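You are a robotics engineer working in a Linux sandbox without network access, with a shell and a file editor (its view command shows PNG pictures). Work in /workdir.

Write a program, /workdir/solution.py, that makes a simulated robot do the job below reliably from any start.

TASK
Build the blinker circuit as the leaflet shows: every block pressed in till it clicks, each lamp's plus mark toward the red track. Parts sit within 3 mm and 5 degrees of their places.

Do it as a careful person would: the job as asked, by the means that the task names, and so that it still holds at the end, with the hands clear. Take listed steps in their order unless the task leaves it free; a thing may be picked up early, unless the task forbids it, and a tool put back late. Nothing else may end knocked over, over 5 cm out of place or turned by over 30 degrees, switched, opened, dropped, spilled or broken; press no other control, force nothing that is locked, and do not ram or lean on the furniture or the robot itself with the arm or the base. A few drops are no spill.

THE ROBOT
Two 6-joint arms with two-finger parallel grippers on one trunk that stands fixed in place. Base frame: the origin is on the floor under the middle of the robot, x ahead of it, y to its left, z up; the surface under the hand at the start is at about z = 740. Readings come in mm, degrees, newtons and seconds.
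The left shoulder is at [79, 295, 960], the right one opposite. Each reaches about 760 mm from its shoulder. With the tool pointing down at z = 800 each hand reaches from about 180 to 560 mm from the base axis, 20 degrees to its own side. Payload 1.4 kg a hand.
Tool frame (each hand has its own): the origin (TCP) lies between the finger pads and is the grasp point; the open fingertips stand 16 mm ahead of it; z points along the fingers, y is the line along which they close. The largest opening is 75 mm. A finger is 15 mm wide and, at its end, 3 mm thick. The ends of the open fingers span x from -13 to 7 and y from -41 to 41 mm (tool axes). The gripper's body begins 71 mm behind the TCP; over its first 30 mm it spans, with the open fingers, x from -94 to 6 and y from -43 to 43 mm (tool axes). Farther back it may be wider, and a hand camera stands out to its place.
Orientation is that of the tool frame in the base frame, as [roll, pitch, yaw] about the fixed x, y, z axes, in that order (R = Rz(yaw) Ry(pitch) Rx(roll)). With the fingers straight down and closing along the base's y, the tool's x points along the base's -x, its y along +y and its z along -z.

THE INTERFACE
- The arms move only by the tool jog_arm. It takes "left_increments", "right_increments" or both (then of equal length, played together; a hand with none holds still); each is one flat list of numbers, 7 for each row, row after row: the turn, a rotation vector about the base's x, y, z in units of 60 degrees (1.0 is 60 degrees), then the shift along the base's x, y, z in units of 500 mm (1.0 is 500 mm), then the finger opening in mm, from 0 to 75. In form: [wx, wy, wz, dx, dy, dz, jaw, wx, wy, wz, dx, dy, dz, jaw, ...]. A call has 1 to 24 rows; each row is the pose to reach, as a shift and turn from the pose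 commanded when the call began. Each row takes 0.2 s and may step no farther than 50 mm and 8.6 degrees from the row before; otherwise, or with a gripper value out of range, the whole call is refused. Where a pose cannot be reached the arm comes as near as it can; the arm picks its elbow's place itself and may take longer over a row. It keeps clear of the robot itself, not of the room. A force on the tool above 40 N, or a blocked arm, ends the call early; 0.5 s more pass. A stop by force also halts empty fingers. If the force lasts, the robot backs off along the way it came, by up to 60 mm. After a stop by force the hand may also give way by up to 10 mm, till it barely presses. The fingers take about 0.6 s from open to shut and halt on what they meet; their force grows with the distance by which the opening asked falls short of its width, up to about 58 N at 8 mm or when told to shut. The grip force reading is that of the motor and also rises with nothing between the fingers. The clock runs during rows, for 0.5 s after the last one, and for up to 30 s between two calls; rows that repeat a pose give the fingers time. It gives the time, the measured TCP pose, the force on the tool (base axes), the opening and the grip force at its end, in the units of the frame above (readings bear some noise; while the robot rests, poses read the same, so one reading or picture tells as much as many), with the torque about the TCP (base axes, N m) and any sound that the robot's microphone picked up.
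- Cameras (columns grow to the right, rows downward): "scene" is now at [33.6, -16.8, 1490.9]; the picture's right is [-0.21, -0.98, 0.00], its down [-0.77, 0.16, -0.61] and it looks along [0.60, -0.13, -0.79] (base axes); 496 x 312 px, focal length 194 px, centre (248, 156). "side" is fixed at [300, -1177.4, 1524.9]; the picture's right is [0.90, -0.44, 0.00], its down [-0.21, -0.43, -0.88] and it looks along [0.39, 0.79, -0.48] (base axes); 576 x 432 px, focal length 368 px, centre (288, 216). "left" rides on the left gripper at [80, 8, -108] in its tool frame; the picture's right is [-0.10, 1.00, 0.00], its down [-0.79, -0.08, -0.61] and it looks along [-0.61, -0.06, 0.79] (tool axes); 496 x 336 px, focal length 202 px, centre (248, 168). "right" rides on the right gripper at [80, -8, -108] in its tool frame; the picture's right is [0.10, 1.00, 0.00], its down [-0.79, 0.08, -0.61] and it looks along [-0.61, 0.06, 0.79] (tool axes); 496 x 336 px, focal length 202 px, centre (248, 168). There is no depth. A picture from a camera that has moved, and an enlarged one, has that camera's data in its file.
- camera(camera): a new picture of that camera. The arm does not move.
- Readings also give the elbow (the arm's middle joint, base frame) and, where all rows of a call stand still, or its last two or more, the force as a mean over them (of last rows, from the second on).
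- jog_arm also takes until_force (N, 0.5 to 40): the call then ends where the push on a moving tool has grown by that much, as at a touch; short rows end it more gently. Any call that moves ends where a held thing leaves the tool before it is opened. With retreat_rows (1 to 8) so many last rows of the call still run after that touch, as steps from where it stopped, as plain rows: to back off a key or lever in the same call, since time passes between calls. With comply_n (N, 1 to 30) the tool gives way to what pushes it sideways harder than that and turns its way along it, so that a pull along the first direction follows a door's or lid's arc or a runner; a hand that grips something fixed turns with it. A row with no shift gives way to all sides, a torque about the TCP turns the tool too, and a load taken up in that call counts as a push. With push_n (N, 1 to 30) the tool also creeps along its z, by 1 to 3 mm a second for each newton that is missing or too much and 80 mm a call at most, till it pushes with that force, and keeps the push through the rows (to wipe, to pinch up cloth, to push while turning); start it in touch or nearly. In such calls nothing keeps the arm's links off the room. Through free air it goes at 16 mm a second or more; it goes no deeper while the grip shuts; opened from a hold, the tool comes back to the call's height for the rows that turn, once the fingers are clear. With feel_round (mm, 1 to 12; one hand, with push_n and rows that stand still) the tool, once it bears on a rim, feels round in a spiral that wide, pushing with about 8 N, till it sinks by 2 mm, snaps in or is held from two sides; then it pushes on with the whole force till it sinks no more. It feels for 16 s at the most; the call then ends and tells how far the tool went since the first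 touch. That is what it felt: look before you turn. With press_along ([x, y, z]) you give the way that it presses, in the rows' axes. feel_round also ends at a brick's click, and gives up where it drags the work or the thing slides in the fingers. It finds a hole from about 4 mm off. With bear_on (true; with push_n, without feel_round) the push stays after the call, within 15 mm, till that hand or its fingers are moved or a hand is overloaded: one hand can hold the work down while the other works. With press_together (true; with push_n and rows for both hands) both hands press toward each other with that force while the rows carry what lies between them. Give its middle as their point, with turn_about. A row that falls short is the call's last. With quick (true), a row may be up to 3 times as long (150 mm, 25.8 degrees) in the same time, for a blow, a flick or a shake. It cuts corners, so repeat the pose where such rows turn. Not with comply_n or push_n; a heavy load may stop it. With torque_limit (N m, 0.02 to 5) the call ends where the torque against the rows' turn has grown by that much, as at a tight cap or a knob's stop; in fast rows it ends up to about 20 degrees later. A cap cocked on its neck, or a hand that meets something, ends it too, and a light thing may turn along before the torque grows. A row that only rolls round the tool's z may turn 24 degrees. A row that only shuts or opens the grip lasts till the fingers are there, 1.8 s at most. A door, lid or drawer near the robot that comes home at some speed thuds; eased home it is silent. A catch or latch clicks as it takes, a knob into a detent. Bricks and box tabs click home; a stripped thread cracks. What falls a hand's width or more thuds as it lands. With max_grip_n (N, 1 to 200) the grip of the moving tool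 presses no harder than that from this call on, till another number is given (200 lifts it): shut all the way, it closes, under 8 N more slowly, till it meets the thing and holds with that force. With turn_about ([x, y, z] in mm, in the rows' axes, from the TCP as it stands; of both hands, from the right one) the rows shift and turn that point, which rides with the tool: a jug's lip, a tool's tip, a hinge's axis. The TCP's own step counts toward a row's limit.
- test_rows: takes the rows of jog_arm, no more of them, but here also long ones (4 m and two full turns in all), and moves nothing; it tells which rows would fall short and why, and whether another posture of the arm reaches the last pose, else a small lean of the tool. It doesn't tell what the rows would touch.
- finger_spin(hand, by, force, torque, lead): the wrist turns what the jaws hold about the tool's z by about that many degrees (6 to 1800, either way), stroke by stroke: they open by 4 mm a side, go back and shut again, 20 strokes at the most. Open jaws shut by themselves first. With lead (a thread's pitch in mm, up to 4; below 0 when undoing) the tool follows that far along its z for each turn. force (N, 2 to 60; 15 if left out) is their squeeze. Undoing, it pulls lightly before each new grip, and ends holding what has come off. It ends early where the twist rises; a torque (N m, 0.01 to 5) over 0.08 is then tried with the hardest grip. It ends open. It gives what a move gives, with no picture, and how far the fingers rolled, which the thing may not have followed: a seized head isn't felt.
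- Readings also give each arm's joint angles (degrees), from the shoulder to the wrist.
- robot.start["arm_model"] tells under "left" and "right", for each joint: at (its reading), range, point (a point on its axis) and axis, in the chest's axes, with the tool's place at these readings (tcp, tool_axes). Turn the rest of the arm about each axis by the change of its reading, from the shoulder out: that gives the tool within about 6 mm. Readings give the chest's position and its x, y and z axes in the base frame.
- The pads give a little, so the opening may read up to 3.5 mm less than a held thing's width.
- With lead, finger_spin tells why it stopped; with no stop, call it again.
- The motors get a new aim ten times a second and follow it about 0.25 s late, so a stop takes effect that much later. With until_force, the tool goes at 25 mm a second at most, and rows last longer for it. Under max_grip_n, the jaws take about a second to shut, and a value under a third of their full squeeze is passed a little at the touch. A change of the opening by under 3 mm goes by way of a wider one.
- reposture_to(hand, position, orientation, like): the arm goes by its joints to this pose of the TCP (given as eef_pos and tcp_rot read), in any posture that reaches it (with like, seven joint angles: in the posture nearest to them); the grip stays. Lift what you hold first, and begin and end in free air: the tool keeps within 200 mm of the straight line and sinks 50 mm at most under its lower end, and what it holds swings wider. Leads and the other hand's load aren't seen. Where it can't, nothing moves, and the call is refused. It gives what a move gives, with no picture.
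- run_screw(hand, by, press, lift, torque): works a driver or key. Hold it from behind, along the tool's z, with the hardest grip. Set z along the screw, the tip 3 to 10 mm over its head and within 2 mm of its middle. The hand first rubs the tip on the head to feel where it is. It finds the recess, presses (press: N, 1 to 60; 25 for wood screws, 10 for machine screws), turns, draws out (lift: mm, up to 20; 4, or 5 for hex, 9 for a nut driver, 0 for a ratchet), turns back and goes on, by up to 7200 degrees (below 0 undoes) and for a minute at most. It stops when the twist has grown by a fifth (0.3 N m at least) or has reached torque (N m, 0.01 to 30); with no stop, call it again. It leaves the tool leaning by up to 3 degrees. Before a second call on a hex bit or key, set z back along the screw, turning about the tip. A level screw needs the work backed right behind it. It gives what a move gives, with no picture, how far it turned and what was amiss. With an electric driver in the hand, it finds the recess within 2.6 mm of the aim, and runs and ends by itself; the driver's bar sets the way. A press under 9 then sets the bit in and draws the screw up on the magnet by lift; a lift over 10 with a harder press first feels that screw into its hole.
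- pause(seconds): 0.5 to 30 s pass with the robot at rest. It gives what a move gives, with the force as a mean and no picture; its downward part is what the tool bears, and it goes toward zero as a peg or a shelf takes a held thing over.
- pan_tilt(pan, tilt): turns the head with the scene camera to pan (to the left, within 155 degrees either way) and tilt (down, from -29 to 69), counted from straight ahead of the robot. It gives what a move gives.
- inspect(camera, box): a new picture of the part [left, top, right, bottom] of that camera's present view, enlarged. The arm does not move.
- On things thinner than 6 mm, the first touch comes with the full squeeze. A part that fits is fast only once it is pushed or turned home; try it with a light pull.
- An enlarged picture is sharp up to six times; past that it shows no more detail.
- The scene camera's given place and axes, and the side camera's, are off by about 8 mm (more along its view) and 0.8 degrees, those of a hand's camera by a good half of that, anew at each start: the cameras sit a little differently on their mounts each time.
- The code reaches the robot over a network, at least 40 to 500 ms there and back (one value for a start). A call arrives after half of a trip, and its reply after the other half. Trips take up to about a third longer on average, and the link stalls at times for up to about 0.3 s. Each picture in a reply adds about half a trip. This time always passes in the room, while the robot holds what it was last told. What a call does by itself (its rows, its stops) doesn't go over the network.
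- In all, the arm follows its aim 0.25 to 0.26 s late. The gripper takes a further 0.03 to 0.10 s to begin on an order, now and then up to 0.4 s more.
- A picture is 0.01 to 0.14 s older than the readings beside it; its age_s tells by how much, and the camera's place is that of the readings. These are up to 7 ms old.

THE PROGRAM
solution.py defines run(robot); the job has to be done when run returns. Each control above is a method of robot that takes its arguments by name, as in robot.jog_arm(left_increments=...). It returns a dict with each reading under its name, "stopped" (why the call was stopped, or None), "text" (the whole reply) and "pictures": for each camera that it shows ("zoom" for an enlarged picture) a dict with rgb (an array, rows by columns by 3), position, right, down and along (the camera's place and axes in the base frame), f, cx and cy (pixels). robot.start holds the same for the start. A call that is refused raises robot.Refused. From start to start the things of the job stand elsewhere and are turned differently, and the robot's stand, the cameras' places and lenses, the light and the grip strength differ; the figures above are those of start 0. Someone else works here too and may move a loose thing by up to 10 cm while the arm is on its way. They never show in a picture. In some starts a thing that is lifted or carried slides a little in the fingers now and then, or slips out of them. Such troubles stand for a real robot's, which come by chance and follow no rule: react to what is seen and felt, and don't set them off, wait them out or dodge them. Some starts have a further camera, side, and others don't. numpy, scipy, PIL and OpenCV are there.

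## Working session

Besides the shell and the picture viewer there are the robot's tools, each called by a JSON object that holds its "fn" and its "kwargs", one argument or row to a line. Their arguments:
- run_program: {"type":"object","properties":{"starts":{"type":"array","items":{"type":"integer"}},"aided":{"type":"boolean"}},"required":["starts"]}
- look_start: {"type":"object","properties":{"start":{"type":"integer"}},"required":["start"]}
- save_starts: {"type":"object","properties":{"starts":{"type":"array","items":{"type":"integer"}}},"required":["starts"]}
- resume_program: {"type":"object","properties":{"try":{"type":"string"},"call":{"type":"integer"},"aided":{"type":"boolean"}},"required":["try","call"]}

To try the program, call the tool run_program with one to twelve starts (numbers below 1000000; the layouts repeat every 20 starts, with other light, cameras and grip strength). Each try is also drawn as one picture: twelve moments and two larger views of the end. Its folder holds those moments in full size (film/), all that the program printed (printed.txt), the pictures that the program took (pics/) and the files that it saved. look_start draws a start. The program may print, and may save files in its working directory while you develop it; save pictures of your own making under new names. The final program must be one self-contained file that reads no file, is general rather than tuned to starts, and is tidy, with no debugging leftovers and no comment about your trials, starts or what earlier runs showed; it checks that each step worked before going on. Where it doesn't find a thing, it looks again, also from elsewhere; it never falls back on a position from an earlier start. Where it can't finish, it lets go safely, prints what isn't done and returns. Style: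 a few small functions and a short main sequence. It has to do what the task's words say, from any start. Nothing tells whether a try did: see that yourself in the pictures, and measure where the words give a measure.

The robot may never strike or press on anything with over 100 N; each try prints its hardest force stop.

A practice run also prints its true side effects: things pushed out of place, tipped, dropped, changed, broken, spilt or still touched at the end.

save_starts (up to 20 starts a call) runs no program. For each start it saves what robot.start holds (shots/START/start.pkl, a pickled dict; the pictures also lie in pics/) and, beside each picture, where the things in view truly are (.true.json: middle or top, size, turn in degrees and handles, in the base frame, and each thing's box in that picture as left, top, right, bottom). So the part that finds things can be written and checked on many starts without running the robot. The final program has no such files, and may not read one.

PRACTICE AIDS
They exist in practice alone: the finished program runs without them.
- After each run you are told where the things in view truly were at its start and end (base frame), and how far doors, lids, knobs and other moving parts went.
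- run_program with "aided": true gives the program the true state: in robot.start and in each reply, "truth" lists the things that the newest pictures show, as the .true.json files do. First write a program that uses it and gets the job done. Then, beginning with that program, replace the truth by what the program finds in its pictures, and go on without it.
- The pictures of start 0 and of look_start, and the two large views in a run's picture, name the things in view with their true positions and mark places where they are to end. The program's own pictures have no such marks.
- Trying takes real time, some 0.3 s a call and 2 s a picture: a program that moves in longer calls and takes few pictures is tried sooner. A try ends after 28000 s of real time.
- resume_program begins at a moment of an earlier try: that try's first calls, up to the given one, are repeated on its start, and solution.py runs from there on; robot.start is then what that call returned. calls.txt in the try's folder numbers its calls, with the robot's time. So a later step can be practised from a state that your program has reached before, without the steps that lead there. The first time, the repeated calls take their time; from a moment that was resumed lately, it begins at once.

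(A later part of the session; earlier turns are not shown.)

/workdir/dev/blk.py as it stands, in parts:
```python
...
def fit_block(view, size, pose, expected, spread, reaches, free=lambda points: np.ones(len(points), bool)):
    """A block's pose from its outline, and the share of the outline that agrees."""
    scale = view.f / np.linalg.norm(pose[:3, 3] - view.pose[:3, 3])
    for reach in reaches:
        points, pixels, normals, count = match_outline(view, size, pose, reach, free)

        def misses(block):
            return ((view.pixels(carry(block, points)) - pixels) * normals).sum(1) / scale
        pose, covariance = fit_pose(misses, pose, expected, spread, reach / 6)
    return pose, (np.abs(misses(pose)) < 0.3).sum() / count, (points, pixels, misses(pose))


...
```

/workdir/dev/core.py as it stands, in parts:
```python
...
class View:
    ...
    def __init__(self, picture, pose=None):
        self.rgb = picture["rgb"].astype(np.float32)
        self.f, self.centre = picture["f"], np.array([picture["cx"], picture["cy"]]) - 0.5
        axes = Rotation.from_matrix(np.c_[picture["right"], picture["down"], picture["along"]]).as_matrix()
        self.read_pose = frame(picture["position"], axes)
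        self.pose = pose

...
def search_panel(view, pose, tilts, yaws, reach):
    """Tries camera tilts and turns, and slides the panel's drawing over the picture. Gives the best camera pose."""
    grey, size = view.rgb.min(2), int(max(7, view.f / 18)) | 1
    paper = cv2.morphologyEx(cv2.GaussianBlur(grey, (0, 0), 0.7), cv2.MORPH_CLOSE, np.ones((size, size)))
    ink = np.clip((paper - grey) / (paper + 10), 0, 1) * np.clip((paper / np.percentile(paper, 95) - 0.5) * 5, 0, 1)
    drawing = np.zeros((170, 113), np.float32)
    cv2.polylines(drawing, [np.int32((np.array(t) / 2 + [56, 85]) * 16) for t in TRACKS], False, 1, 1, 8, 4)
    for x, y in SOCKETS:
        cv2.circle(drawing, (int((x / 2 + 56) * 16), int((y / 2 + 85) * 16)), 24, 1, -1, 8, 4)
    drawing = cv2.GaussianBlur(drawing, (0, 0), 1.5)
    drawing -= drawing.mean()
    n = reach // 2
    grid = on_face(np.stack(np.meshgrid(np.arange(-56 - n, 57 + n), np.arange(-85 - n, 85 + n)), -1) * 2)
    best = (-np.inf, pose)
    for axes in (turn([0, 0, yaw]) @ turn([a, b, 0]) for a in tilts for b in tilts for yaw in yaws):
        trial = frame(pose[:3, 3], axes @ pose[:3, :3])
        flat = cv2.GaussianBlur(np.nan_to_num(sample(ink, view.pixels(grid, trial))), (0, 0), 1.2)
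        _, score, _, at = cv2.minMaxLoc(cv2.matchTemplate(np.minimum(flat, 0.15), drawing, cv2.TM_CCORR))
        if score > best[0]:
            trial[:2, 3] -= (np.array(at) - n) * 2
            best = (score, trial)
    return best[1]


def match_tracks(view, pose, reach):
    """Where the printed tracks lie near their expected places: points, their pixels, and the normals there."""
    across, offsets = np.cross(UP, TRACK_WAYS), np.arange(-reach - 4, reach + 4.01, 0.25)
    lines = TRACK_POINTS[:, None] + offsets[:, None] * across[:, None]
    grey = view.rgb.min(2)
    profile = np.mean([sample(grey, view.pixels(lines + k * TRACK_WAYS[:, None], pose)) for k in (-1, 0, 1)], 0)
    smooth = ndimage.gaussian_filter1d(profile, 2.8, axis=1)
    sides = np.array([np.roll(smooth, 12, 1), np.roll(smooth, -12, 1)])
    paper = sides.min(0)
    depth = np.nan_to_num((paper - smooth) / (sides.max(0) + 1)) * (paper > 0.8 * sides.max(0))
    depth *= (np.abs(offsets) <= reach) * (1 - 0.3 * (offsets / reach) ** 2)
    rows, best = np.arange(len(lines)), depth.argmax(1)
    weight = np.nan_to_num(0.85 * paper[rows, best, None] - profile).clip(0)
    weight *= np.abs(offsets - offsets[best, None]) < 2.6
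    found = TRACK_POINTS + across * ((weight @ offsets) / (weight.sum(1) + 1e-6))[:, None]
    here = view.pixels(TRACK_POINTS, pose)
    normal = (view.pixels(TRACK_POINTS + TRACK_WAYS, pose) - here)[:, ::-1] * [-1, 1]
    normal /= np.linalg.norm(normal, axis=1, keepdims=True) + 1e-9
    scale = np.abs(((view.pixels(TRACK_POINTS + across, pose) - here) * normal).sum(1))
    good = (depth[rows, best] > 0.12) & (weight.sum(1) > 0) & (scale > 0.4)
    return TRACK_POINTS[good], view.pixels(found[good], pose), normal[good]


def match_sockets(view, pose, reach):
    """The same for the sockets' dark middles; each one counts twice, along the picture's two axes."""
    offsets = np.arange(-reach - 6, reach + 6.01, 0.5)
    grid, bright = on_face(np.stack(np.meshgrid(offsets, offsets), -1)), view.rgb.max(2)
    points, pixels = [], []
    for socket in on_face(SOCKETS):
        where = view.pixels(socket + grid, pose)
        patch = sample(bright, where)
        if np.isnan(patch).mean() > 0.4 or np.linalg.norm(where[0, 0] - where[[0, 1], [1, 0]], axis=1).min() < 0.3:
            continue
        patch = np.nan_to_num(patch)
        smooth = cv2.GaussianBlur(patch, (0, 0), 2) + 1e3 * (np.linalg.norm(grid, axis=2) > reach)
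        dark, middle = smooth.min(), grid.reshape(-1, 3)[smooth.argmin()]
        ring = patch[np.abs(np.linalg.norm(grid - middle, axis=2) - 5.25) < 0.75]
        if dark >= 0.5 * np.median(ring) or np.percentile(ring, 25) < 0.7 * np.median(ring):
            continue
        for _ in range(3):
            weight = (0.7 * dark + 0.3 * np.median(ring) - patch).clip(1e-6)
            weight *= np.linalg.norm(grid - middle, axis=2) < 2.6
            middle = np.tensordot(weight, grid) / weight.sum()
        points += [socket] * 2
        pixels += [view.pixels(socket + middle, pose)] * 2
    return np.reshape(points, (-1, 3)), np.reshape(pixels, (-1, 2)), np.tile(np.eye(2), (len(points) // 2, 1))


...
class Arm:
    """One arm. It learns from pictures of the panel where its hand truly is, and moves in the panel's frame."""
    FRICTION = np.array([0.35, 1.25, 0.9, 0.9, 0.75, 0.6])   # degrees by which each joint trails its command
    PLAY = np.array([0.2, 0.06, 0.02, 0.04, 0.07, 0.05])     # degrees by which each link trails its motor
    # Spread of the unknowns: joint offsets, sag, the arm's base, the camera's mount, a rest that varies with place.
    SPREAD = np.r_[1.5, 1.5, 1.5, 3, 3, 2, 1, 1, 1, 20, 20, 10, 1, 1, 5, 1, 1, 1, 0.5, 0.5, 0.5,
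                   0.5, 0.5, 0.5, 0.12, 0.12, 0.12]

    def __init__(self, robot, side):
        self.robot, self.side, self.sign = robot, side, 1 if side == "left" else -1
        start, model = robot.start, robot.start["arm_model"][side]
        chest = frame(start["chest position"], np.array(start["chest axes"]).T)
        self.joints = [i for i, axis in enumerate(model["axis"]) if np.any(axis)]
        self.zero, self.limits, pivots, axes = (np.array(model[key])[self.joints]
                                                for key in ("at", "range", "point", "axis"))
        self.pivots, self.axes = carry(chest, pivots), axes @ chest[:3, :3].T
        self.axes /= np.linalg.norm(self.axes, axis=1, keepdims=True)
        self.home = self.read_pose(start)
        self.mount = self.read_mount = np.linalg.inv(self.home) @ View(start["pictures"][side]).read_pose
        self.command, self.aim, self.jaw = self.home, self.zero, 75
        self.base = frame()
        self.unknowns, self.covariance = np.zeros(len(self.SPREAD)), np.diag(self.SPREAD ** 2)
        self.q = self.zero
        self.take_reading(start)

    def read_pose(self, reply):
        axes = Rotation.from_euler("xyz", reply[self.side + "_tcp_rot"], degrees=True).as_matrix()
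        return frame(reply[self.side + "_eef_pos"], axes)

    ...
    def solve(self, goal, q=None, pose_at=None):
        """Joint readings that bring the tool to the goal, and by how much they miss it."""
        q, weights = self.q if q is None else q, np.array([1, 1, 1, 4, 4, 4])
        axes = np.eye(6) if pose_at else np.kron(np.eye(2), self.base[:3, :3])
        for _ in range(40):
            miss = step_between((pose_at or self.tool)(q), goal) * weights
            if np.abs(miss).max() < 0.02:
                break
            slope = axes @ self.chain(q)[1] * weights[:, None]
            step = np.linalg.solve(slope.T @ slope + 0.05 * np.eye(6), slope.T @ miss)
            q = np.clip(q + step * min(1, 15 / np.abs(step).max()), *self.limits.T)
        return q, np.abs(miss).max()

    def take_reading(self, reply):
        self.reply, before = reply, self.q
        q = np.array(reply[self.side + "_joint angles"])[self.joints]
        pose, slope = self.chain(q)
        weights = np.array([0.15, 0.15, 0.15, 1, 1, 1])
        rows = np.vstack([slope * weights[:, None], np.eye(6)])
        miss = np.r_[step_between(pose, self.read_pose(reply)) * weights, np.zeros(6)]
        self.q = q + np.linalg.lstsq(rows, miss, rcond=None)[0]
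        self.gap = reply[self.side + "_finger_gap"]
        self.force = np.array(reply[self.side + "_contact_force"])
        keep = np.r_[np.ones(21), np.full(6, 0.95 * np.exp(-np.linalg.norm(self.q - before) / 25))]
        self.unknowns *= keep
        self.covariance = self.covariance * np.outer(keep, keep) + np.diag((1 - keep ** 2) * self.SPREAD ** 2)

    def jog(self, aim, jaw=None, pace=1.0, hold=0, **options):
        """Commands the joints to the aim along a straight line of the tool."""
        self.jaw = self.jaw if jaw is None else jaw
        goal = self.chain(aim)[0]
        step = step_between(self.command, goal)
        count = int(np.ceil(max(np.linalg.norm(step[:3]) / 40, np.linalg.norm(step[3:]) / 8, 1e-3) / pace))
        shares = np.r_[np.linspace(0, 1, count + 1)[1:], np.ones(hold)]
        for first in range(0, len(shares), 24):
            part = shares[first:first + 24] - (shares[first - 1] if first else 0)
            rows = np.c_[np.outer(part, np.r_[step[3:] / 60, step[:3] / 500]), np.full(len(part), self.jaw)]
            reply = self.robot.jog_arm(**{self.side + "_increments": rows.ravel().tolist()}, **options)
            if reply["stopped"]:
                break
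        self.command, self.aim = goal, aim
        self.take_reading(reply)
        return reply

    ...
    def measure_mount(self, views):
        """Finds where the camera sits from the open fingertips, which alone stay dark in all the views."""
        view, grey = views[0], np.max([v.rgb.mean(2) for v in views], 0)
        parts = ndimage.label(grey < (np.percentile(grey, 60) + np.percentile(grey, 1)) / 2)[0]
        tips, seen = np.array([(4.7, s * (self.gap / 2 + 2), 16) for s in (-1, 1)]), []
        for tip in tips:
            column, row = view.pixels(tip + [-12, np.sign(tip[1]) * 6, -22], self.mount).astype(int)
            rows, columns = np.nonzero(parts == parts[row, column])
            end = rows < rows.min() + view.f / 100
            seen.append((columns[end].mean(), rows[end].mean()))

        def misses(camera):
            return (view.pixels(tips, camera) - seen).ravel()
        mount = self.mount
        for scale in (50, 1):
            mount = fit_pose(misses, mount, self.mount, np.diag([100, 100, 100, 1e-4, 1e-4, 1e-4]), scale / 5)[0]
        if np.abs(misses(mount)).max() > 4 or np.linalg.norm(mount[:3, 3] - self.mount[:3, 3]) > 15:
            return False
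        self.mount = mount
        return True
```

View /workdir/pics/m.png

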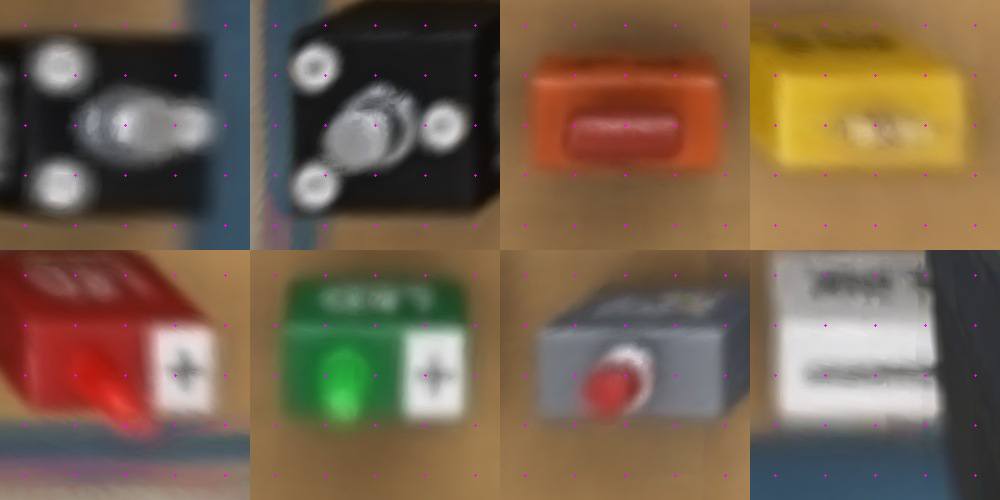

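```bash
cd /workdir && cat > dev/main.py <<'E'
"""Builds the two-lamp blinker: finds the panel and the blocks with the hand cameras and presses each block home.

Lengths are in mm and angles in degrees. Poses are 4 x 4 matrices in the panel's frame: its origin is in the middle
of the panel's face, x points toward the red track and z up. A block's frame has its origin in the middle of the
body's underside, and x along the body toward the plus mark or the collector.
"""
from dataclasses import dataclass
from itertools import product

import cv2
import numpy as np
from numpy.linalg import inv, norm
from scipy import ndimage
from scipy.spatial.transform import Rotation

# The leaflet's steps: the kind of block, its place on the panel and its turn.
LEAFLET = [("transistor", -50, 95, 0), ("transistor", -50, -135, 0), ("capacitor", -20, -88, 90),
           ("capacitor", -20, 48, 90), ("yellow resistor", 8, 95, 0), ("yellow resistor", 8, -135, 0),
           ("blue resistor", 40, -50, 0), ("blue resistor", 40, 10, 0), ("green lamp", 58, -135, 0),
           ("red lamp", 58, 95, 0), ("key", 92, 138, 90), ("link", -92, 138, 90)]
RELAY = (-92, 138)  # sockets that both hands reach and that stay free till the last step

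# The panel's drawing.
SOCKETS = [(x, y + s) for y in (95, -135) for x, s in
           ((67.5, 0), (48.5, 0), (17.5, 0), (-1.5, 0), (-40.5, 0), (-59.5, 9.5), (-59.5, -9.5))]
SOCKETS += [(x, y) for x in (49.5, 30.5) for y in (10, -50)] + [(-20, y) for y in (57.5, 38.5, -78.5, -97.5)]
SOCKETS += [(x, y) for x in (92, -92) for y in (128.5, 147.5, 161.5)]
TRACKS = [[(92, 128.5), (92, -135), (67.5, -135)], [(92, 95), (67.5, 95)], [(92, 10), (49.5, 10)],
          [(92, -50), (49.5, -50)], [(-92, 128.5), (-92, -144.5), (-59.5, -144.5)], [(-92, 85.5), (-59.5, 85.5)],
          [(92, 147.5), (92, 161.5)], [(-92, 147.5), (-92, 161.5)], [(-20, 95), (-20, 57.5)],
          [(-20, -135), (-20, -97.5)], [(-20, 38.5), (-20, 10), (30.5, 10)], [(-20, -78.5), (-20, -50), (30.5, -50)],
          [(-20, 10), (-59.5, -50), (-59.5, -125.5)], [(-20, -50), (-78.8, 39.8), (-78.8, 104.5), (-59.5, 104.5)]]
TRACKS += [[(a, y), (b, y)] for y in (95, -135) for a, b in ((48.5, 17.5), (-1.5, -40.5))]

# Lowest and highest hue, saturation and brightness, where the panel's white is 1.
COLOURS = {"black": ((-30, 0, 0), (330, 0.3, 0.33)), "grey": ((-30, 0, 0.27), (330, 0.22, 0.74)),
           "white": ((-30, 0, 0.58), (330, 0.2, 9)), "red": ((-15, 0.5, 0.2), (11, 1, 9)),
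           "orange": ((11, 0.63, 0.3), (28, 1, 9)), "yellow": ((37, 0.6, 0.3), (58, 1, 9)),
           "green": ((100, 0.35, 0.15), (160, 1, 9)), "blue": ((215, 0.5, 0.15), (245, 1, 9))}


@dataclass
class Kind:
    """A kind of block: its colour and width, whether it may be turned end for end, and the marks on its top."""
    colour: str
    width: float = 19.0
    polar: bool = False
    marks: tuple = ()


PLUS = ((12, 6, "white"), (12, -6, "white"))
KINDS = {"transistor": Kind("black", 38.0, True, ((14, 0, "white"), (-12.5, 12, "white"), (-12.5, -12, "white"))),
         "capacitor": Kind("orange"), "yellow resistor": Kind("yellow"), "blue resistor": Kind("blue"),
         "green lamp": Kind("green", polar=True, marks=PLUS), "red lamp": Kind("red", polar=True, marks=PLUS),
         "key": Kind("grey", marks=((0, 0, "red"),)), "link": Kind("white", marks=((0, 0, "grey"),))}
LENGTH, HEIGHT, ROUND, PIN = 38.0, 22.0, 1.0, 13.0
TRAY = -8.0   # height of the trays' tops
CLEAR = 62.0  # height at which a carried block passes over all others
UP = np.array([0.0, 0.0, 1.0])
SHOULDER = np.eye(6)[1]


class Trouble(Exception):
    """A step didn't work."""


@dataclass(eq=False)
class Block:
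    kind: Kind
    pose: np.ndarray


# Geometry

def turn(degrees):
    return cv2.Rodrigues(np.radians(np.asarray(degrees, float)))[0]


def frame(place=(0, 0, 0), axes=np.eye(3)):
    pose = np.eye(4)
    pose[:3, :3], pose[:3, 3] = axes, place
    return pose


def upright(x, y, z, yaw):
    return frame((x, y, z), turn([0, 0, yaw]))


def hand_pose(place, yaw, lean):
    """The fingers point down, leaning forward toward the heading yaw."""
    return upright(*place, yaw) @ frame(axes=turn([0, 180 - lean, 0]))


def nudged(pose, step):
    """The pose shifted by step[:3] and turned about its origin by step[3:]."""
    return frame(pose[:3, 3] + step[:3], turn(step[3:]) @ pose[:3, :3])


def step_between(a, b):
    return np.r_[b[:3, 3] - a[:3, 3], Rotation.from_matrix(b[:3, :3] @ a[:3, :3].T).as_rotvec(degrees=True)]


def raised(pose, height):
    return frame(UP * height) @ pose


def carry(pose, points):
    return np.asarray(points) @ pose[:3, :3].T + pose[:3, 3]


def on_face(points):
    points = np.asarray(points, float)
    return np.concatenate([points, np.zeros(points.shape[:-1] + (1,))], -1)


def grid(xs, ys):
    return on_face(np.stack(np.meshgrid(xs, ys), -1))


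def slopes(function, x, size=0.01):
    base = function(x)
    return np.array([(function(x + e * size) - base) / size for e in np.eye(len(x))]).T


def spread_of(*deviations, axes=np.eye(3)):
    """The covariance of a pose whose shifts and turns deviate by so much along the given axes."""
    both = np.kron(np.eye(2), axes)
    return both @ np.diag(np.square(deviations)) @ both.T


def fit_pose(misses, pose, expected, spread, scale):
    """Robust fit of a pose to misses, held to an expected pose. Gives the pose and its covariance."""
    prior = inv(spread)
    for _ in range(5):
        miss, slope = misses(pose), slopes(lambda step: misses(nudged(pose, step)), np.zeros(6))
        weighted = slope.T / (scale ** 2 + miss ** 2)
        covariance = inv(weighted @ slope + prior)
        pose = nudged(pose, covariance @ (prior @ step_between(pose, expected) - weighted @ miss))
    return pose, covariance


# Pictures

class View:
    """A picture with its lens, the pose of its camera, and the colour that white has in it."""

    def __init__(self, picture):
        self.rgb, self.white = picture["rgb"].astype(np.float32), np.full(3, 210.0)
        self.f, self.centre = picture["f"], np.array([picture["cx"], picture["cy"]]) - 0.5
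        axes = Rotation.from_matrix(np.c_[picture["right"], picture["down"], picture["along"]]).as_matrix()
        self.pose = self.read_pose = frame(picture["position"], axes)

    def pixels(self, points, pose=None):
        pose = self.pose if pose is None else pose
        local = (points - pose[:3, 3]) @ pose[:3, :3]
        return local[..., :2] / np.maximum(local[..., 2:], 1) * self.f + self.centre

    def at_height(self, pixels, height):
        rays = np.c_[(pixels - self.centre) / self.f, np.ones(len(pixels))] @ self.pose[:3, :3].T
        return self.pose[:3, 3] + rays * (height - self.pose[2, 3]) / np.minimum(rays[:, 2:], -1e-3)

    def masks(self):
        hsv = cv2.cvtColor(np.float32(cv2.GaussianBlur(self.rgb, (0, 0), 0.7) / self.white), cv2.COLOR_RGB2HSV)
        hsv[..., 0] = (hsv[..., 0] + 30) % 360 - 30
        hsv[hsv[..., 2] < 0.17, 1] = 0
        return {name: np.float32(((hsv >= low) & (hsv <= high)).all(2)) for name, (low, high) in COLOURS.items()}


def sample(image, pixels):
    places = pixels.reshape(pixels.shape[0], -1, 2).astype(np.float32)
    values = cv2.remap(image, places, None, cv2.INTER_LINEAR, borderValue=(np.nan,) * 4)
    return values.reshape(pixels.shape[:-1] + image.shape[2:])


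def pixel_normals(view, points, ways, pose=None):
    """The picture's directions across lines that run through the points along the ways."""
    normals = (view.pixels(points + ways, pose) - view.pixels(points, pose))[:, ::-1] * [-1, 1]
    return normals / (norm(normals, axis=1, keepdims=True) + 1e-9)


# Seeing the panel

def track_points():
    points, ways = [], []
    for track in TRACKS:
        for a, b in zip(np.array(track, float), np.array(track[1:], float)):
            for s in np.arange(7, norm(b - a) - 6, 4):
                ways.append((b - a) / norm(b - a))
                points.append(a + s * ways[-1])
    return on_face(points), on_face(ways)


TRACK_POINTS, TRACK_WAYS = track_points()


def search_panel(view, tilts, yaws, reach):
    """Tries camera tilts and turns, and slides the panel's drawing over the picture. Gives the best camera pose."""
    grey, size = view.rgb.min(2), int(max(7, view.f / 18)) | 1
    paper = cv2.morphologyEx(cv2.GaussianBlur(grey, (0, 0), 0.7), cv2.MORPH_CLOSE, np.ones((size, size)))
    ink = np.clip((paper - grey) / (paper + 10), 0, 1) * np.clip((paper / np.percentile(paper, 95) - 0.5) * 5, 0, 1)
    drawing = np.zeros((170, 113), np.float32)
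    cv2.polylines(drawing, [np.int32((np.array(t) / 2 + [56, 85]) * 16) for t in TRACKS], False, 1, 1, 8, 4)
    for x, y in SOCKETS:
        cv2.circle(drawing, (int((x / 2 + 56) * 16), int((y / 2 + 85) * 16)), 24, 1, -1, 8, 4)
    drawing = cv2.GaussianBlur(drawing, (0, 0), 1.5)
    drawing -= drawing.mean()
    n = reach // 2
    plane, best = grid(np.arange(-56 - n, 57 + n), np.arange(-85 - n, 85 + n)) * 2, (-np.inf, None)
    for a, b, yaw in product(tilts, tilts, yaws):
        trial = frame(view.pose[:3, 3], turn([0, 0, yaw]) @ turn([a, b, 0]) @ view.pose[:3, :3])
        flat = cv2.GaussianBlur(np.nan_to_num(sample(ink, view.pixels(plane, trial))), (0, 0), 1.2)
        _, score, _, at = cv2.minMaxLoc(cv2.matchTemplate(np.minimum(flat, 0.15), drawing, cv2.TM_CCORR))
        if score > best[0]:
            trial[:2, 3] -= (np.array(at) - n) * 2
            best = (score, trial)
    return best[1]


def match_tracks(view, pose, reach):
    """Where the printed tracks lie near their expected places: points, their pixels, and the normals there."""
    across, offsets = np.cross(UP, TRACK_WAYS), np.arange(-reach - 4, reach + 4.01, 0.25)
    lines, grey = TRACK_POINTS[:, None] + offsets[:, None] * across[:, None], view.rgb.min(2)
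    profile = np.mean([sample(grey, view.pixels(lines + k * TRACK_WAYS[:, None], pose)) for k in (-1, 0, 1)], 0)
    smooth = ndimage.gaussian_filter1d(profile, 2.8, axis=1)
    sides = np.array([np.roll(smooth, 12, 1), np.roll(smooth, -12, 1)])
    paper = sides.min(0)
    depth = np.nan_to_num((paper - smooth) / (sides.max(0) + 1)) * (paper > 0.8 * sides.max(0))
    depth *= (np.abs(offsets) <= reach) * (1 - 0.3 * (offsets / reach) ** 2)
    rows, best = np.arange(len(lines)), depth.argmax(1)
    weight = np.nan_to_num(0.85 * paper[rows, best, None] - profile).clip(0)
    weight *= np.abs(offsets - offsets[best, None]) < 2.6
    found = TRACK_POINTS + across * ((weight @ offsets) / (weight.sum(1) + 1e-6))[:, None]
    normals = pixel_normals(view, TRACK_POINTS, TRACK_WAYS, pose)
    scale = np.abs(((view.pixels(TRACK_POINTS + across, pose) - view.pixels(TRACK_POINTS, pose)) * normals).sum(1))
    good = (depth[rows, best] > 0.12) & (weight.sum(1) > 0) & (scale > 0.4)
    return TRACK_POINTS[good], view.pixels(found[good], pose), normals[good]


def match_sockets(view, pose, reach):
    """The same for the sockets' dark middles; each one counts twice, along the picture's two axes."""
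    offsets = np.arange(-reach - 6, reach + 6.01, 0.5)
    around, bright, points, pixels = grid(offsets, offsets), view.rgb.max(2), [], []
    for socket in on_face(SOCKETS):
        where = view.pixels(socket + around, pose)
        patch = sample(bright, where)
        if np.isnan(patch).mean() > 0.4 or norm(where[0, 0] - where[[0, 1], [1, 0]], axis=1).min() < 0.3:
            continue
        patch = np.nan_to_num(patch)
        smooth = cv2.GaussianBlur(patch, (0, 0), 2) + 1e3 * (norm(around, axis=2) > reach)
        dark, middle = smooth.min(), around.reshape(-1, 3)[smooth.argmin()]
        ring = patch[np.abs(norm(around - middle, axis=2) - 5.25) < 0.75]
        if dark >= 0.5 * np.median(ring) or np.percentile(ring, 25) < 0.7 * np.median(ring):
            continue
        for _ in range(3):
            weight = (0.7 * dark + 0.3 * np.median(ring) - patch).clip(1e-6) * (norm(around - middle, axis=2) < 2.6)
            middle = np.tensordot(weight, around) / weight.sum()
        points += [socket] * 2
        pixels += [view.pixels(socket + middle, pose)] * 2
    return np.reshape(points, (-1, 3)), np.reshape(pixels, (-1, 2)), np.tile(np.eye(2), (len(points) // 2, 1))


def fit_panel(view, expected, spread):
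    """The camera's pose over the panel, its covariance, and the marks of the drawing that agree with it."""
    pose = expected
    for reach in (7, 4, 2):
        matches = zip(match_tracks(view, pose, reach), match_sockets(view, pose, reach))
        points, pixels, normals = map(np.concatenate, matches)

        def misses(camera):
            return ((view.pixels(points, camera) - pixels) * normals).sum(1)
        pose, covariance = fit_pose(misses, pose, expected, spread, reach / 4)
    return pose, covariance, points[np.abs(misses(pose)) < 0.5]


# Seeing the blocks

def outline(kind, eye):
    """Points on a block's outline as seen from the eye (in the block's frame), the edges' ways and their normals."""
    half, points, ways, outward = np.array([LENGTH, kind.width, HEIGHT]) / 2 - ROUND, [], [], []
    for along, sign_a, sign_b in product(range(3), (-1, 1), (-1, 1)):
        way, a, b = np.roll(np.eye(3), -along, 0) * [[1], [sign_a], [sign_b]]
        edge = UP * HEIGHT / 2 + (a + b) * half
        normal = np.cross(way, eye - edge)
        normal *= np.sign(normal @ (a + b)) / norm(normal)
        if min(normal @ a, normal @ b) >= 0:
            for s in np.linspace(2 - half[along], half[along] - 2, int(half[along] / 1.5)):
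                points.append(edge + way * s + normal * ROUND)
                ways.append(way)
                outward.append(normal)
    return np.array(points), np.array(ways), np.array(outward)


def match_outline(view, kind, pose, reach, in_sight):
    """The edges near a block's outline: points, their pixels, the normals there, and how many were looked for."""
    edges = outline(kind, carry(inv(pose), view.pose[:3, 3]))
    points, ways, outward = (part[in_sight(edges[0])] for part in edges) if in_sight else edges
    offsets = np.arange(-reach - 1.5, reach + 1.51, 0.1)
    lines, tone = points[:, None] + offsets[:, None] * outward[:, None], np.sqrt(view.rgb)
    profile = np.mean([sample(tone, view.pixels(carry(pose, lines + k * ways[:, None])))
                       for k in (-1.2, -0.6, 0, 0.6, 1.2)], 0)
    blur = max(2.5, 8 * norm(pose[:3, 3] - view.pose[:3, 3]) / view.f)
    change = np.nan_to_num(norm(ndimage.gaussian_filter1d(profile, blur, axis=1, order=1), axis=2)) * blur
    nearness = (np.abs(offsets) <= reach) * (1 - 0.4 * (offsets / reach) ** 2)
    best = (change * nearness).argmax(1).clip(1, len(offsets) - 2)
    low, peak, high = (change[np.arange(len(points)), best + k] for k in (-1, 0, 1))
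    good = (peak > 0.12) & (peak > low) & (peak > high)
    shift = offsets[best] + 0.05 * (high - low) / np.maximum(2 * peak - low - high, 1e-6)
    found = view.pixels(carry(pose, points + outward * shift[:, None]))
    normals = pixel_normals(view, carry(pose, points), ways @ pose[:3, :3].T)
    return points[good], found[good], normals[good], len(points)


def fit_block(view, kind, expected, spread, in_sight=None):
    """A block's pose from its outline, and the share of the outline that agrees."""
    pose, scale = expected, view.f / norm(expected[:3, 3] - view.pose[:3, 3])
    for reach in (4, 2, 1, 0.7):
        points, pixels, normals, count = match_outline(view, kind, pose, reach, in_sight)

        def misses(block):
            return ((view.pixels(carry(block, points)) - pixels) * normals).sum(1) / scale
        pose = fit_pose(misses, pose, expected, spread, reach / 6)[0]
    return pose, (np.abs(misses(pose)) < 0.35).sum() / count


def marks_seen(view, masks, kind, pose):
    """The share of a kind's marks that show on the top of a block in this pose."""
    spots, shares = grid([-2.5, 0, 2.5], [-2.5, 0, 2.5]) + UP * HEIGHT, [1.0]
    for x, y, colour in kind.marks:
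        shares.append(min(1, 3 * np.nan_to_num(sample(masks[colour], view.pixels(carry(pose, spots + [x, y, 0])))).mean()))
    return np.mean(shares[1:] or shares)


def footprints(view, mask, floor):
    """For each patch of the mask, the rectangle on which a block of that outline would stand."""
    mask = cv2.morphologyEx(np.uint8(mask), cv2.MORPH_OPEN, np.ones((3, 3)))
    for contour in cv2.findContours(mask, cv2.RETR_LIST, cv2.CHAIN_APPROX_SIMPLE)[0]:
        hull = cv2.convexHull(contour)
        if -cv2.contourArea(contour, oriented=True) > max(40, 0.4 * cv2.contourArea(hull)):
            low, high = (np.float32(view.at_height(hull[:, 0], floor + h)[:, :2]) for h in (0, HEIGHT))
            area, corners = cv2.intersectConvexConvex(low, high)
            if 250 < area < 2200:
                yield cv2.minAreaRect(corners)


def find_blocks(view, kind, floor):
    """The poses of the blocks of a kind that stand upright at the floor's height."""
    masks, poses = view.masks(), []
    for (x, y), sides, angle in footprints(view, masks[kind.colour], floor):
        options = [upright(x, y, floor, angle + 90 * k) @ frame(((LENGTH - sides[k % 2]) / 2, 0, 0)) for k in range(4)
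                   if abs(sides[1 - k % 2] - kind.width) < 7 and -7 < LENGTH - sides[k % 2] < (18 if kind.polar else 8)]
        options = [pose for pose in options if marks_seen(view, masks, kind, pose) > 0.7]
        fits = [fit_block(view, kind, pose, spread_of(4, 4, 1, 0.3, 0.3, 8)) for pose in options]
        poses += [pose for pose, share in sorted(fits, key=lambda fit: -fit[1])[:1] if share > 0.45]
    return [upright(*pose[:2, 3], floor, step_between(frame(), pose)[5]) for pose in poses]


# The arms

class Arm:
    """One arm. It learns from pictures of the panel where its hand truly is, and moves in the panel's frame."""
    FRICTION = np.array([0.36, 1.05, 0.65, 0.7, 0.75, 0.55])  # by how much each joint trails its command
    PLAY = np.array([0.2, 0.06, 0.02, 0.04, 0.07, 0.05])      # by how much each link trails its motor
    STIFFNESS = np.array([80, 80, 80, 10, 10, 10])            # N m for a radian
    # Spread of the unknowns: joint offsets, sag, the arm's base, the camera's mount, a rest that varies with place.
    SPREAD = np.r_[1.5, 1.5, 1.5, 3, 3, 2, 1, 1, 1, 30, 30, 10, 1, 1, 5, 1, 1, 1, 0.5, 0.5, 0.5,
                   0.5, 0.5, 0.5, 0.12, 0.12, 0.12]

    def __init__(self, robot, side):
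        self.robot, self.side, self.sign = robot, side, 1 if side == "left" else -1
        start, model = robot.start, robot.start["arm_model"][side]
        chest = frame(start["chest position"], np.array(start["chest axes"]).T)
        self.joints = [i for i, axis in enumerate(model["axis"]) if np.any(axis)]
        self.zero, self.limits, pivots, axes = (np.array(model[key])[self.joints]
                                                for key in ("at", "range", "point", "axis"))
        self.pivots, self.axes = carry(chest, pivots), axes @ chest[:3, :3].T / norm(axes, axis=1, keepdims=True)
        self.home = self.command = self.read_pose(start)
        self.lens = View(start["pictures"][side])
        self.mount = self.read_mount = inv(self.home) @ self.lens.read_pose
        self.q, self.aim, self.jaw, self.white = self.zero, self.zero, 75, self.lens.white
        self.base, self.unknowns, self.covariance = frame(), np.zeros(len(self.SPREAD)), np.diag(self.SPREAD ** 2)
        self.take_reading(start)

    def read_pose(self, reply):
        axes = Rotation.from_euler("xyz", reply[self.side + "_tcp_rot"], degrees=True).as_matrix()
        return frame(reply[self.side + "_eef_pos"], axes)

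    def chain(self, q):
        """The tool's pose in the robot's frame by the arm's drawing, and how it changes with each joint."""
        pose, axes, pivots = np.eye(4), [], []
        for axis, pivot, angle in zip(self.axes, self.pivots, q - self.zero):
            axes.append(pose[:3, :3] @ axis)
            pivots.append(carry(pose, pivot))
            spin = turn(axis * angle)
            pose = pose @ frame(pivot - spin @ pivot, spin)
        pose = pose @ self.home
        return pose, np.vstack([np.radians(np.cross(axes, pose[:3, 3] - pivots)).T, np.transpose(axes)])

    def drawn(self, q):
        return self.chain(q)[0]

    def tool(self, q=None, unknowns=None):
        """The tool's true pose, at present or at given joint readings."""
        x = self.unknowns if unknowns is None else unknowns
        q = (self.q if q is None else q) - self.PLAY * np.tanh((self.aim - self.q) / 0.4)
        pose, slope = self.chain(q)
        lever = np.degrees(slope[2]) + np.cross(slope[3:].T, pose[:3, :3] @ [-44, 0, -120])[:, 2]
        pose = self.drawn(q + x[:6] + np.r_[0, x[6:9], 0, 0] * lever / 400)
        pose = nudged(frame(self.pivots[0]), x[9:15]) @ frame(-self.pivots[0]) @ pose
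        return self.base @ pose @ nudged(frame(), x[15:21] + x[21:])

    def solve(self, goal, drawn=False):
        """Joint readings that bring the tool to the goal, and by how much they miss it."""
        q, weights = self.q, np.array([1, 1, 1, 4, 4, 4])
        pose_at, axes = (self.drawn, np.eye(6)) if drawn else (self.tool, np.kron(np.eye(2), self.base[:3, :3]))
        for _ in range(40):
            miss = step_between(pose_at(q), goal) * weights
            if np.abs(miss).max() < 0.02:
                break
            slope = axes @ self.chain(q)[1] * weights[:, None]
            step = np.linalg.solve(slope.T @ slope + 0.05 * np.eye(6), slope.T @ miss)
            q = np.clip(q + step * min(1, 15 / np.abs(step).max()), *self.limits.T)
        return q, np.abs(miss).max()

    def effort(self, goal):
        """How far the wrist has to turn for this pose; infinite where the arm doesn't reach it with ease."""
        q, miss = self.solve(goal)
        return abs(q[5]) if miss < 0.1 and q[2] > 45 and np.abs(q - self.limits.T).min() > 4 else np.inf

    def take_reading(self, reply):
        self.reply, self.gap, before = reply, reply[self.side + "_finger_gap"], self.q
        q, weights = np.array(reply[self.side + "_joint angles"])[self.joints], np.array([0.15, 0.15, 0.15, 1, 1, 1])
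        pose, slope = self.chain(q)
        miss = np.r_[step_between(pose, self.read_pose(reply)) * weights, np.zeros(6)]
        self.q = q + np.linalg.lstsq(np.vstack([slope * weights[:, None], np.eye(6)]), miss, rcond=None)[0]
        keep = np.r_[np.ones(21), np.full(6, 0.95 * np.exp(-norm(self.q - before) / 25))]
        self.unknowns = self.unknowns * keep
        self.covariance = self.covariance * np.outer(keep, keep) + np.diag((1 - keep ** 2) * self.SPREAD ** 2)

    def jog(self, *aims, jaw=None, pace=1.0, hold=0):
        """Commands the joints through the aims, along straight lines of the tool. Gives what was heard."""
        self.jaw, poses, heard = self.jaw if jaw is None else jaw, [self.command], ""
        for aim in aims:
            step = step_between(poses[-1], self.drawn(aim))
            count = int(np.ceil(max(norm(step[:3]) / 40, norm(step[3:]) / 8, 1e-3) / pace))
            poses += [nudged(poses[-1], step * (k + 1) / count) for k in range(count)]
        poses += poses[-1:] * hold
        for first in range(1, len(poses), 24):
            steps = np.array([step_between(poses[first - 1], pose) for pose in poses[first:first + 24]])
            rows = np.c_[steps[:, 3:] / 60, steps[:, :3] / 500, np.full(len(steps), self.jaw)]
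            reply = self.robot.jog_arm(**{self.side + "_increments": rows.ravel().tolist()})
            self.take_reading(reply)
            heard += str(reply.get("heard", ""))
            if reply["stopped"]:
                self.anchor()
                raise Trouble(f"the {self.side} arm was stopped: {reply['stopped']}")
        self.command, self.aim = poses[-1], aims[-1]
        return heard

    def anchor(self):
        """Makes the command known again after a call that ended early."""
        self.command, self.aim = self.drawn(self.q), self.q
        angles = Rotation.from_matrix(self.command[:3, :3]).as_euler("xyz", degrees=True)
        self.take_reading(self.robot.reposture_to(hand=self.side, position=self.command[:3, 3].tolist(),
                                                  orientation=angles.tolist(),
                                                  like=self.reply[self.side + "_joint angles"]))

    def aim_for(self, goal, push=0.0, coming_from=None):
        """The command that takes the tool to the goal against the joints' friction, and pushes down by so many N."""
        q = self.solve(goal)[0]
        way = np.clip((q - (self.q if coming_from is None else coming_from)) / 0.15, -1, 1)
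        return q + self.FRICTION * way - np.degrees(np.degrees(self.chain(q)[1][2]) * push / 1000 / self.STIFFNESS)

    def move(self, *goals, **options):
        aims = []
        for goal in goals:
            aims.append(self.aim_for(goal, coming_from=aims[-1] if aims else None))
        return self.jog(*aims, **options)

    def settle(self, q, joints):
        """Brings some joints to q closely: they back off, come in from one side, and are left unloaded."""
        path = [q - self.FRICTION - 0.6] * 2 + list(np.linspace(q - 0.6 + 0.7 * self.FRICTION, q + self.FRICTION, 5))
        self.jog(*[np.where(joints, aim, self.q) for aim in path + path[-1:] * 2 + [q]], hold=1)

    def picture(self, zoom=None, toward=None):
        """A picture of the hand's camera, enlarged around a point if asked."""
        if zoom:
            size = np.array(self.lens.rgb.shape[1::-1])
            middle = self.lens.pixels(toward, self.tool() @ self.mount)
            corner = np.clip(middle - size / zoom / 2, 0, size - size / zoom)
            reply = self.robot.inspect(camera=self.side, box=np.r_[corner, corner + size / zoom].astype(int).tolist())
        else:
            reply = self.robot.camera(camera=self.side)
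        view = View(reply["pictures"]["zoom" if zoom else self.side])
        self.q = self.solve(view.read_pose @ inv(self.read_mount), drawn=True)[0]
        view.pose, view.white = self.tool() @ self.mount, self.white
        return view

    def locate(self, view, tilts, yaws, reach):
        """Searches the view for the panel, and moves the panel's frame to where it lies."""
        pose, _, marks = fit_panel(view, search_panel(view, tilts, yaws, reach), spread_of(10, 10, 15, 3, 3, 3))
        if len(marks) < 60:
            return False
        shift = nudged(view.pose, step_between(view.pose, pose) * [1, 1, 0, 0, 0, 1]) @ inv(view.pose)
        self.base, view.pose = shift @ self.base, shift @ view.pose
        self.covariance[[9, 10, 14], [9, 10, 14]] += [16, 16, 0.25]
        return self.sight(view, pose)

    def sight(self, view, guess=None):
        """Corrects the arm's model by the panel as the view shows it. Tells whether it showed enough."""
        def shift(x):
            return step_between(view.pose, self.tool(None, x) @ self.mount)
        slope = slopes(shift, self.unknowns)
        pose, covariance, marks = fit_panel(view, view.pose, slope @ self.covariance @ slope.T, guess)
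        if len(marks) < 25:
            return False
        seen, before = step_between(view.pose, pose), self.unknowns
        for _ in range(3):
            slope = slopes(shift, self.unknowns)
            spread = slope @ self.covariance @ slope.T
            gain = self.covariance @ slope.T @ inv(spread)
            self.unknowns = before + gain @ (seen - shift(self.unknowns) + slope @ (self.unknowns - before))
        self.covariance = self.covariance - gain @ (spread - covariance) @ gain.T
        view.pose = pose
        paper = sample(view.rgb, view.pixels(marks[:, None] + grid([-6, 6], [-6, 6]).reshape(-1, 3)))
        self.white = view.white = np.nanpercentile(paper, 75, axis=(0, 1))
        return True

    def measure_mount(self, views):
        """Finds where the camera sits from the open fingertips, which alone stay dark in all the views."""
        view, grey = views[0], np.max([v.rgb.mean(2) for v in views], 0)
        tips, seen = np.array([(4.7, s * (self.gap / 2 + 2), 16) for s in (-1, 1)]), []
        for tip in tips:
            left, top = view.pixels(tip, self.mount).astype(int) - 45
            window = grey[top:top + 90, left:left + 90]
            parts = ndimage.label(ndimage.binary_opening(window < np.percentile(window, [2, 75]).mean()))[0]
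            rows, columns = np.nonzero(parts == np.bincount(parts[parts > 0], minlength=2).argmax())
            end = rows < rows.min() + view.f / 100
            seen.append((left + columns[end].mean(), top + rows[end].mean()))

        def misses(camera):
            return (view.pixels(tips, camera) - seen).ravel()
        mount = self.mount
        for scale in (10, 0.2):
            mount = fit_pose(misses, mount, self.mount, spread_of(10, 10, 10, 0.01, 0.01, 0.01), scale)[0]
        if np.abs(misses(mount)).max() > 4 or norm(mount[:3, 3] - self.mount[:3, 3]) > 15:
            return False
        self.unknowns[15:18] -= (mount - self.mount)[:3, 3]
        self.mount = mount
        return True

    def rest(self):
        """Takes the hand up and out to its own side."""
        here = self.drawn(self.q)
        goals = [raised(here, max(0, 900 - here[2, 3])), hand_pose((300, self.sign * 330, 950), 0, 5)]
        self.jog(*[self.solve(goal, drawn=True)[0] for goal in goals])


# The steps

def find_panel(arm):
    """Looks over the table in front of the robot till the panel shows."""
    arm.base = frame((-400, 0, -770))
    for (x, y), yaws in product(((-60, 110), (-90, 10), (-40, 260)), (range(-12, 13, 3), range(-45, 46, 3))):
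        arm.move(hand_pose((x, arm.sign * y, 190), 0, 0), jaw=75, hold=2)
        if arm.locate(arm.picture(), (-6, -3, 0, 3, 6), yaws, 240):
            return
    raise Trouble("the panel wasn't found")


def calibrate(arm):
    """Measures the fingertips against the white panel, and learns the arm's errors from a few postures."""
    views = []
    for x, y, yaw in ((-60, 70, 0), (-50, 90, -35), (-40, 40, -15), (-70, 50, 15), (-30, 80, -60)):
        arm.move(hand_pose((x, arm.sign * y, 100), arm.sign * yaw, 0), jaw=75, hold=2)
        views.append(arm.picture(2, carry(arm.tool(), UP * 16)))
        if len(views) >= 3 and arm.measure_mount(views):
            break
    else:
        raise Trouble(f"the {arm.side} fingertips weren't seen")
    for x, y, z, yaw, lean in ((-20, 70, 75, -80, 15), (-50, 60, 90, 0, 20), (-40, 180, 110, 0, 10)):
        arm.move(hand_pose((x, arm.sign * y, z), arm.sign * yaw, lean), hold=2)
        view = arm.picture()
        arm.sight(view, search_panel(view, (-2, 0, 2), (-2, 0, 2), 20))


def sight_panel(arm):
    """Takes a new bearing on the panel, and searches for it if it isn't where it was."""
    view = arm.picture()
    return arm.sight(view) or arm.locate(view, (0,), range(-40, 41, 2), 180)


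def survey(arm, place):
    """The blocks that stand in the tray on the arm's side, as seen from a place above it."""
    arm.move(hand_pose((place[0], arm.sign * place[1], 130), 0, -5), jaw=75, hold=2)
    sight_panel(arm)
    view = arm.picture(1.7, np.array([place[0] + 25, arm.sign * place[1], TRAY]))
    return [Block(kind, pose) for kind in KINDS.values() for pose in find_blocks(view, kind, TRAY)
            if abs(pose[1, 3]) > 180]


def grip_pose(quarter):
    """The hand in a block's frame. Even quarters take the block by its long faces."""
    return upright(0, 0, 0, 90 * quarter) @ hand_pose((-5, 0, 21.5), 0, 20)


def grip_width(kind, grip):
    return kind.width if abs(grip[1, 1]) > 0.7 else LENGTH


def best_leg(arms, source, goals, quarters):
    """The effort, arm, grip and goal of the easiest way to take a block to one of the goals."""
    legs = [(arm.effort(source @ grip) + arm.effort(goal @ grip), arm, grip, goal)
            for arm, grip, goal in product(arms, map(grip_pose, quarters), goals)]
    return min(legs, key=lambda leg: leg[0])


def plan(arms, blocks, target):
    """Chooses a block and its next leg: to the target, or else to the relay sockets for the other hand."""
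    goals = [target] if blocks[0].kind.polar else [target, target @ upright(0, 0, 0, 180)]
    blocks = sorted(blocks, key=lambda block: norm(block.pose[:3, 3] - target[:3, 3]))
    effort, *leg = best_leg(arms, blocks[0].pose, goals, (0, 2))
    if effort < np.inf:
        return blocks[0], *leg, True
    relays = [upright(*RELAY, 0, yaw) for yaw in (90, -90)]
    relays = [relay for relay in relays if best_leg(arms, relay, goals, (0, 2))[0] < np.inf]
    for quarters in ((0, 2), (1, 3)) if relays else ():
        effort, *leg = best_leg(arms, blocks[0].pose, relays, quarters)
        if effort < np.inf:
            return blocks[0], *leg, False
    raise Trouble("no hand reaches both the block and its place")


def look_again(arm, block):
    """Finds the block anew from where the hand is. Tells whether it still stands as thought."""
    view = arm.picture(2.5, carry(block.pose, UP * HEIGHT / 2))
    poses = find_blocks(view, block.kind, block.pose[2, 3])
    poses += [] if block.kind.polar else [pose @ upright(0, 0, 0, 180) for pose in poses]
    before, block.pose = block.pose, min(poses, key=lambda pose: norm(step_between(pose, block.pose)), default=None)
    return block.pose is not None and norm(step_between(before, block.pose)) < 12


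def pick(arm, block, grip):
    """Takes the block out of its holes. Gives its pose in the hand."""
    width = grip_width(block.kind, grip)
    arm.move(raised(block.pose @ grip, CLEAR), jaw=75, hold=2)
    arm.sight(arm.picture())
    if not look_again(arm, block):
        raise Trouble("the block isn't where it was")
    goal = block.pose @ grip
    arm.move(raised(goal, 32), jaw=width + 18)
    arm.move(goal, pace=0.25)
    if norm(step_between(arm.tool(), goal)[:3]) > 1.5:
        arm.move(goal, pace=0.25)
    arm.jog(arm.q, jaw=0, hold=2)
    if abs(arm.gap - width) > 4:
        raise Trouble("the fingers didn't get the block")
    held = inv(arm.tool()) @ block.pose
    held = nudged(held, step_between(held, inv(grip)) * [0, 1, 0, 1, 0, 1])
    arm.move(raised(goal, 20), pace=0.2)
    arm.move(raised(goal, CLEAR - block.pose[2, 3]))
    return held


def see_held(arm, kind, held, spread):
    """The block's pose in the hand, from a picture."""
    def in_sight(points):
        x, y, _ = carry(held, points).T
        return (x > 8) | (np.abs(y) < grip_width(kind, held) / 2 - 2.5)
    tool = arm.tool()
    view = arm.picture(3.4, carry(tool @ held, UP * 9))
    tool = arm.tool()
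    pose, share = fit_block(view, kind, tool @ held, spread, in_sight)
    return inv(tool) @ pose


def landing(arm, held, goal):
    """The joints at which the pins would land if the shoulder alone went down, and how far off that is."""
    q = arm.q
    for _ in range(2):
        q = q + SHOULDER * (PIN - 0.7 - (arm.tool(q) @ held)[2, 3]) / arm.chain(q)[1][2, 1]
    return q, step_between(arm.tool(q) @ held, goal)


def line_up(arm, held, goal):
    """Hovers the pins over their sockets so closely that the shoulder alone can lower them in."""
    arm.settle(arm.solve(raised(goal, PIN - 0.7) @ inv(held))[0] - 0.85 * SHOULDER, np.ones(6, bool))
    if not sight_panel(arm):
        raise Trouble("the panel isn't in sight")
    for _ in range(6):
        q, miss = landing(arm, held, goal)
        if norm(miss[:2]) < 0.5 and abs(miss[5]) < 1.2:
            break
        slope = slopes(lambda q: step_between(goal, arm.tool(q) @ held), q)[np.ix_([0, 1, 2, 5], [1, 3, 4, 5])]
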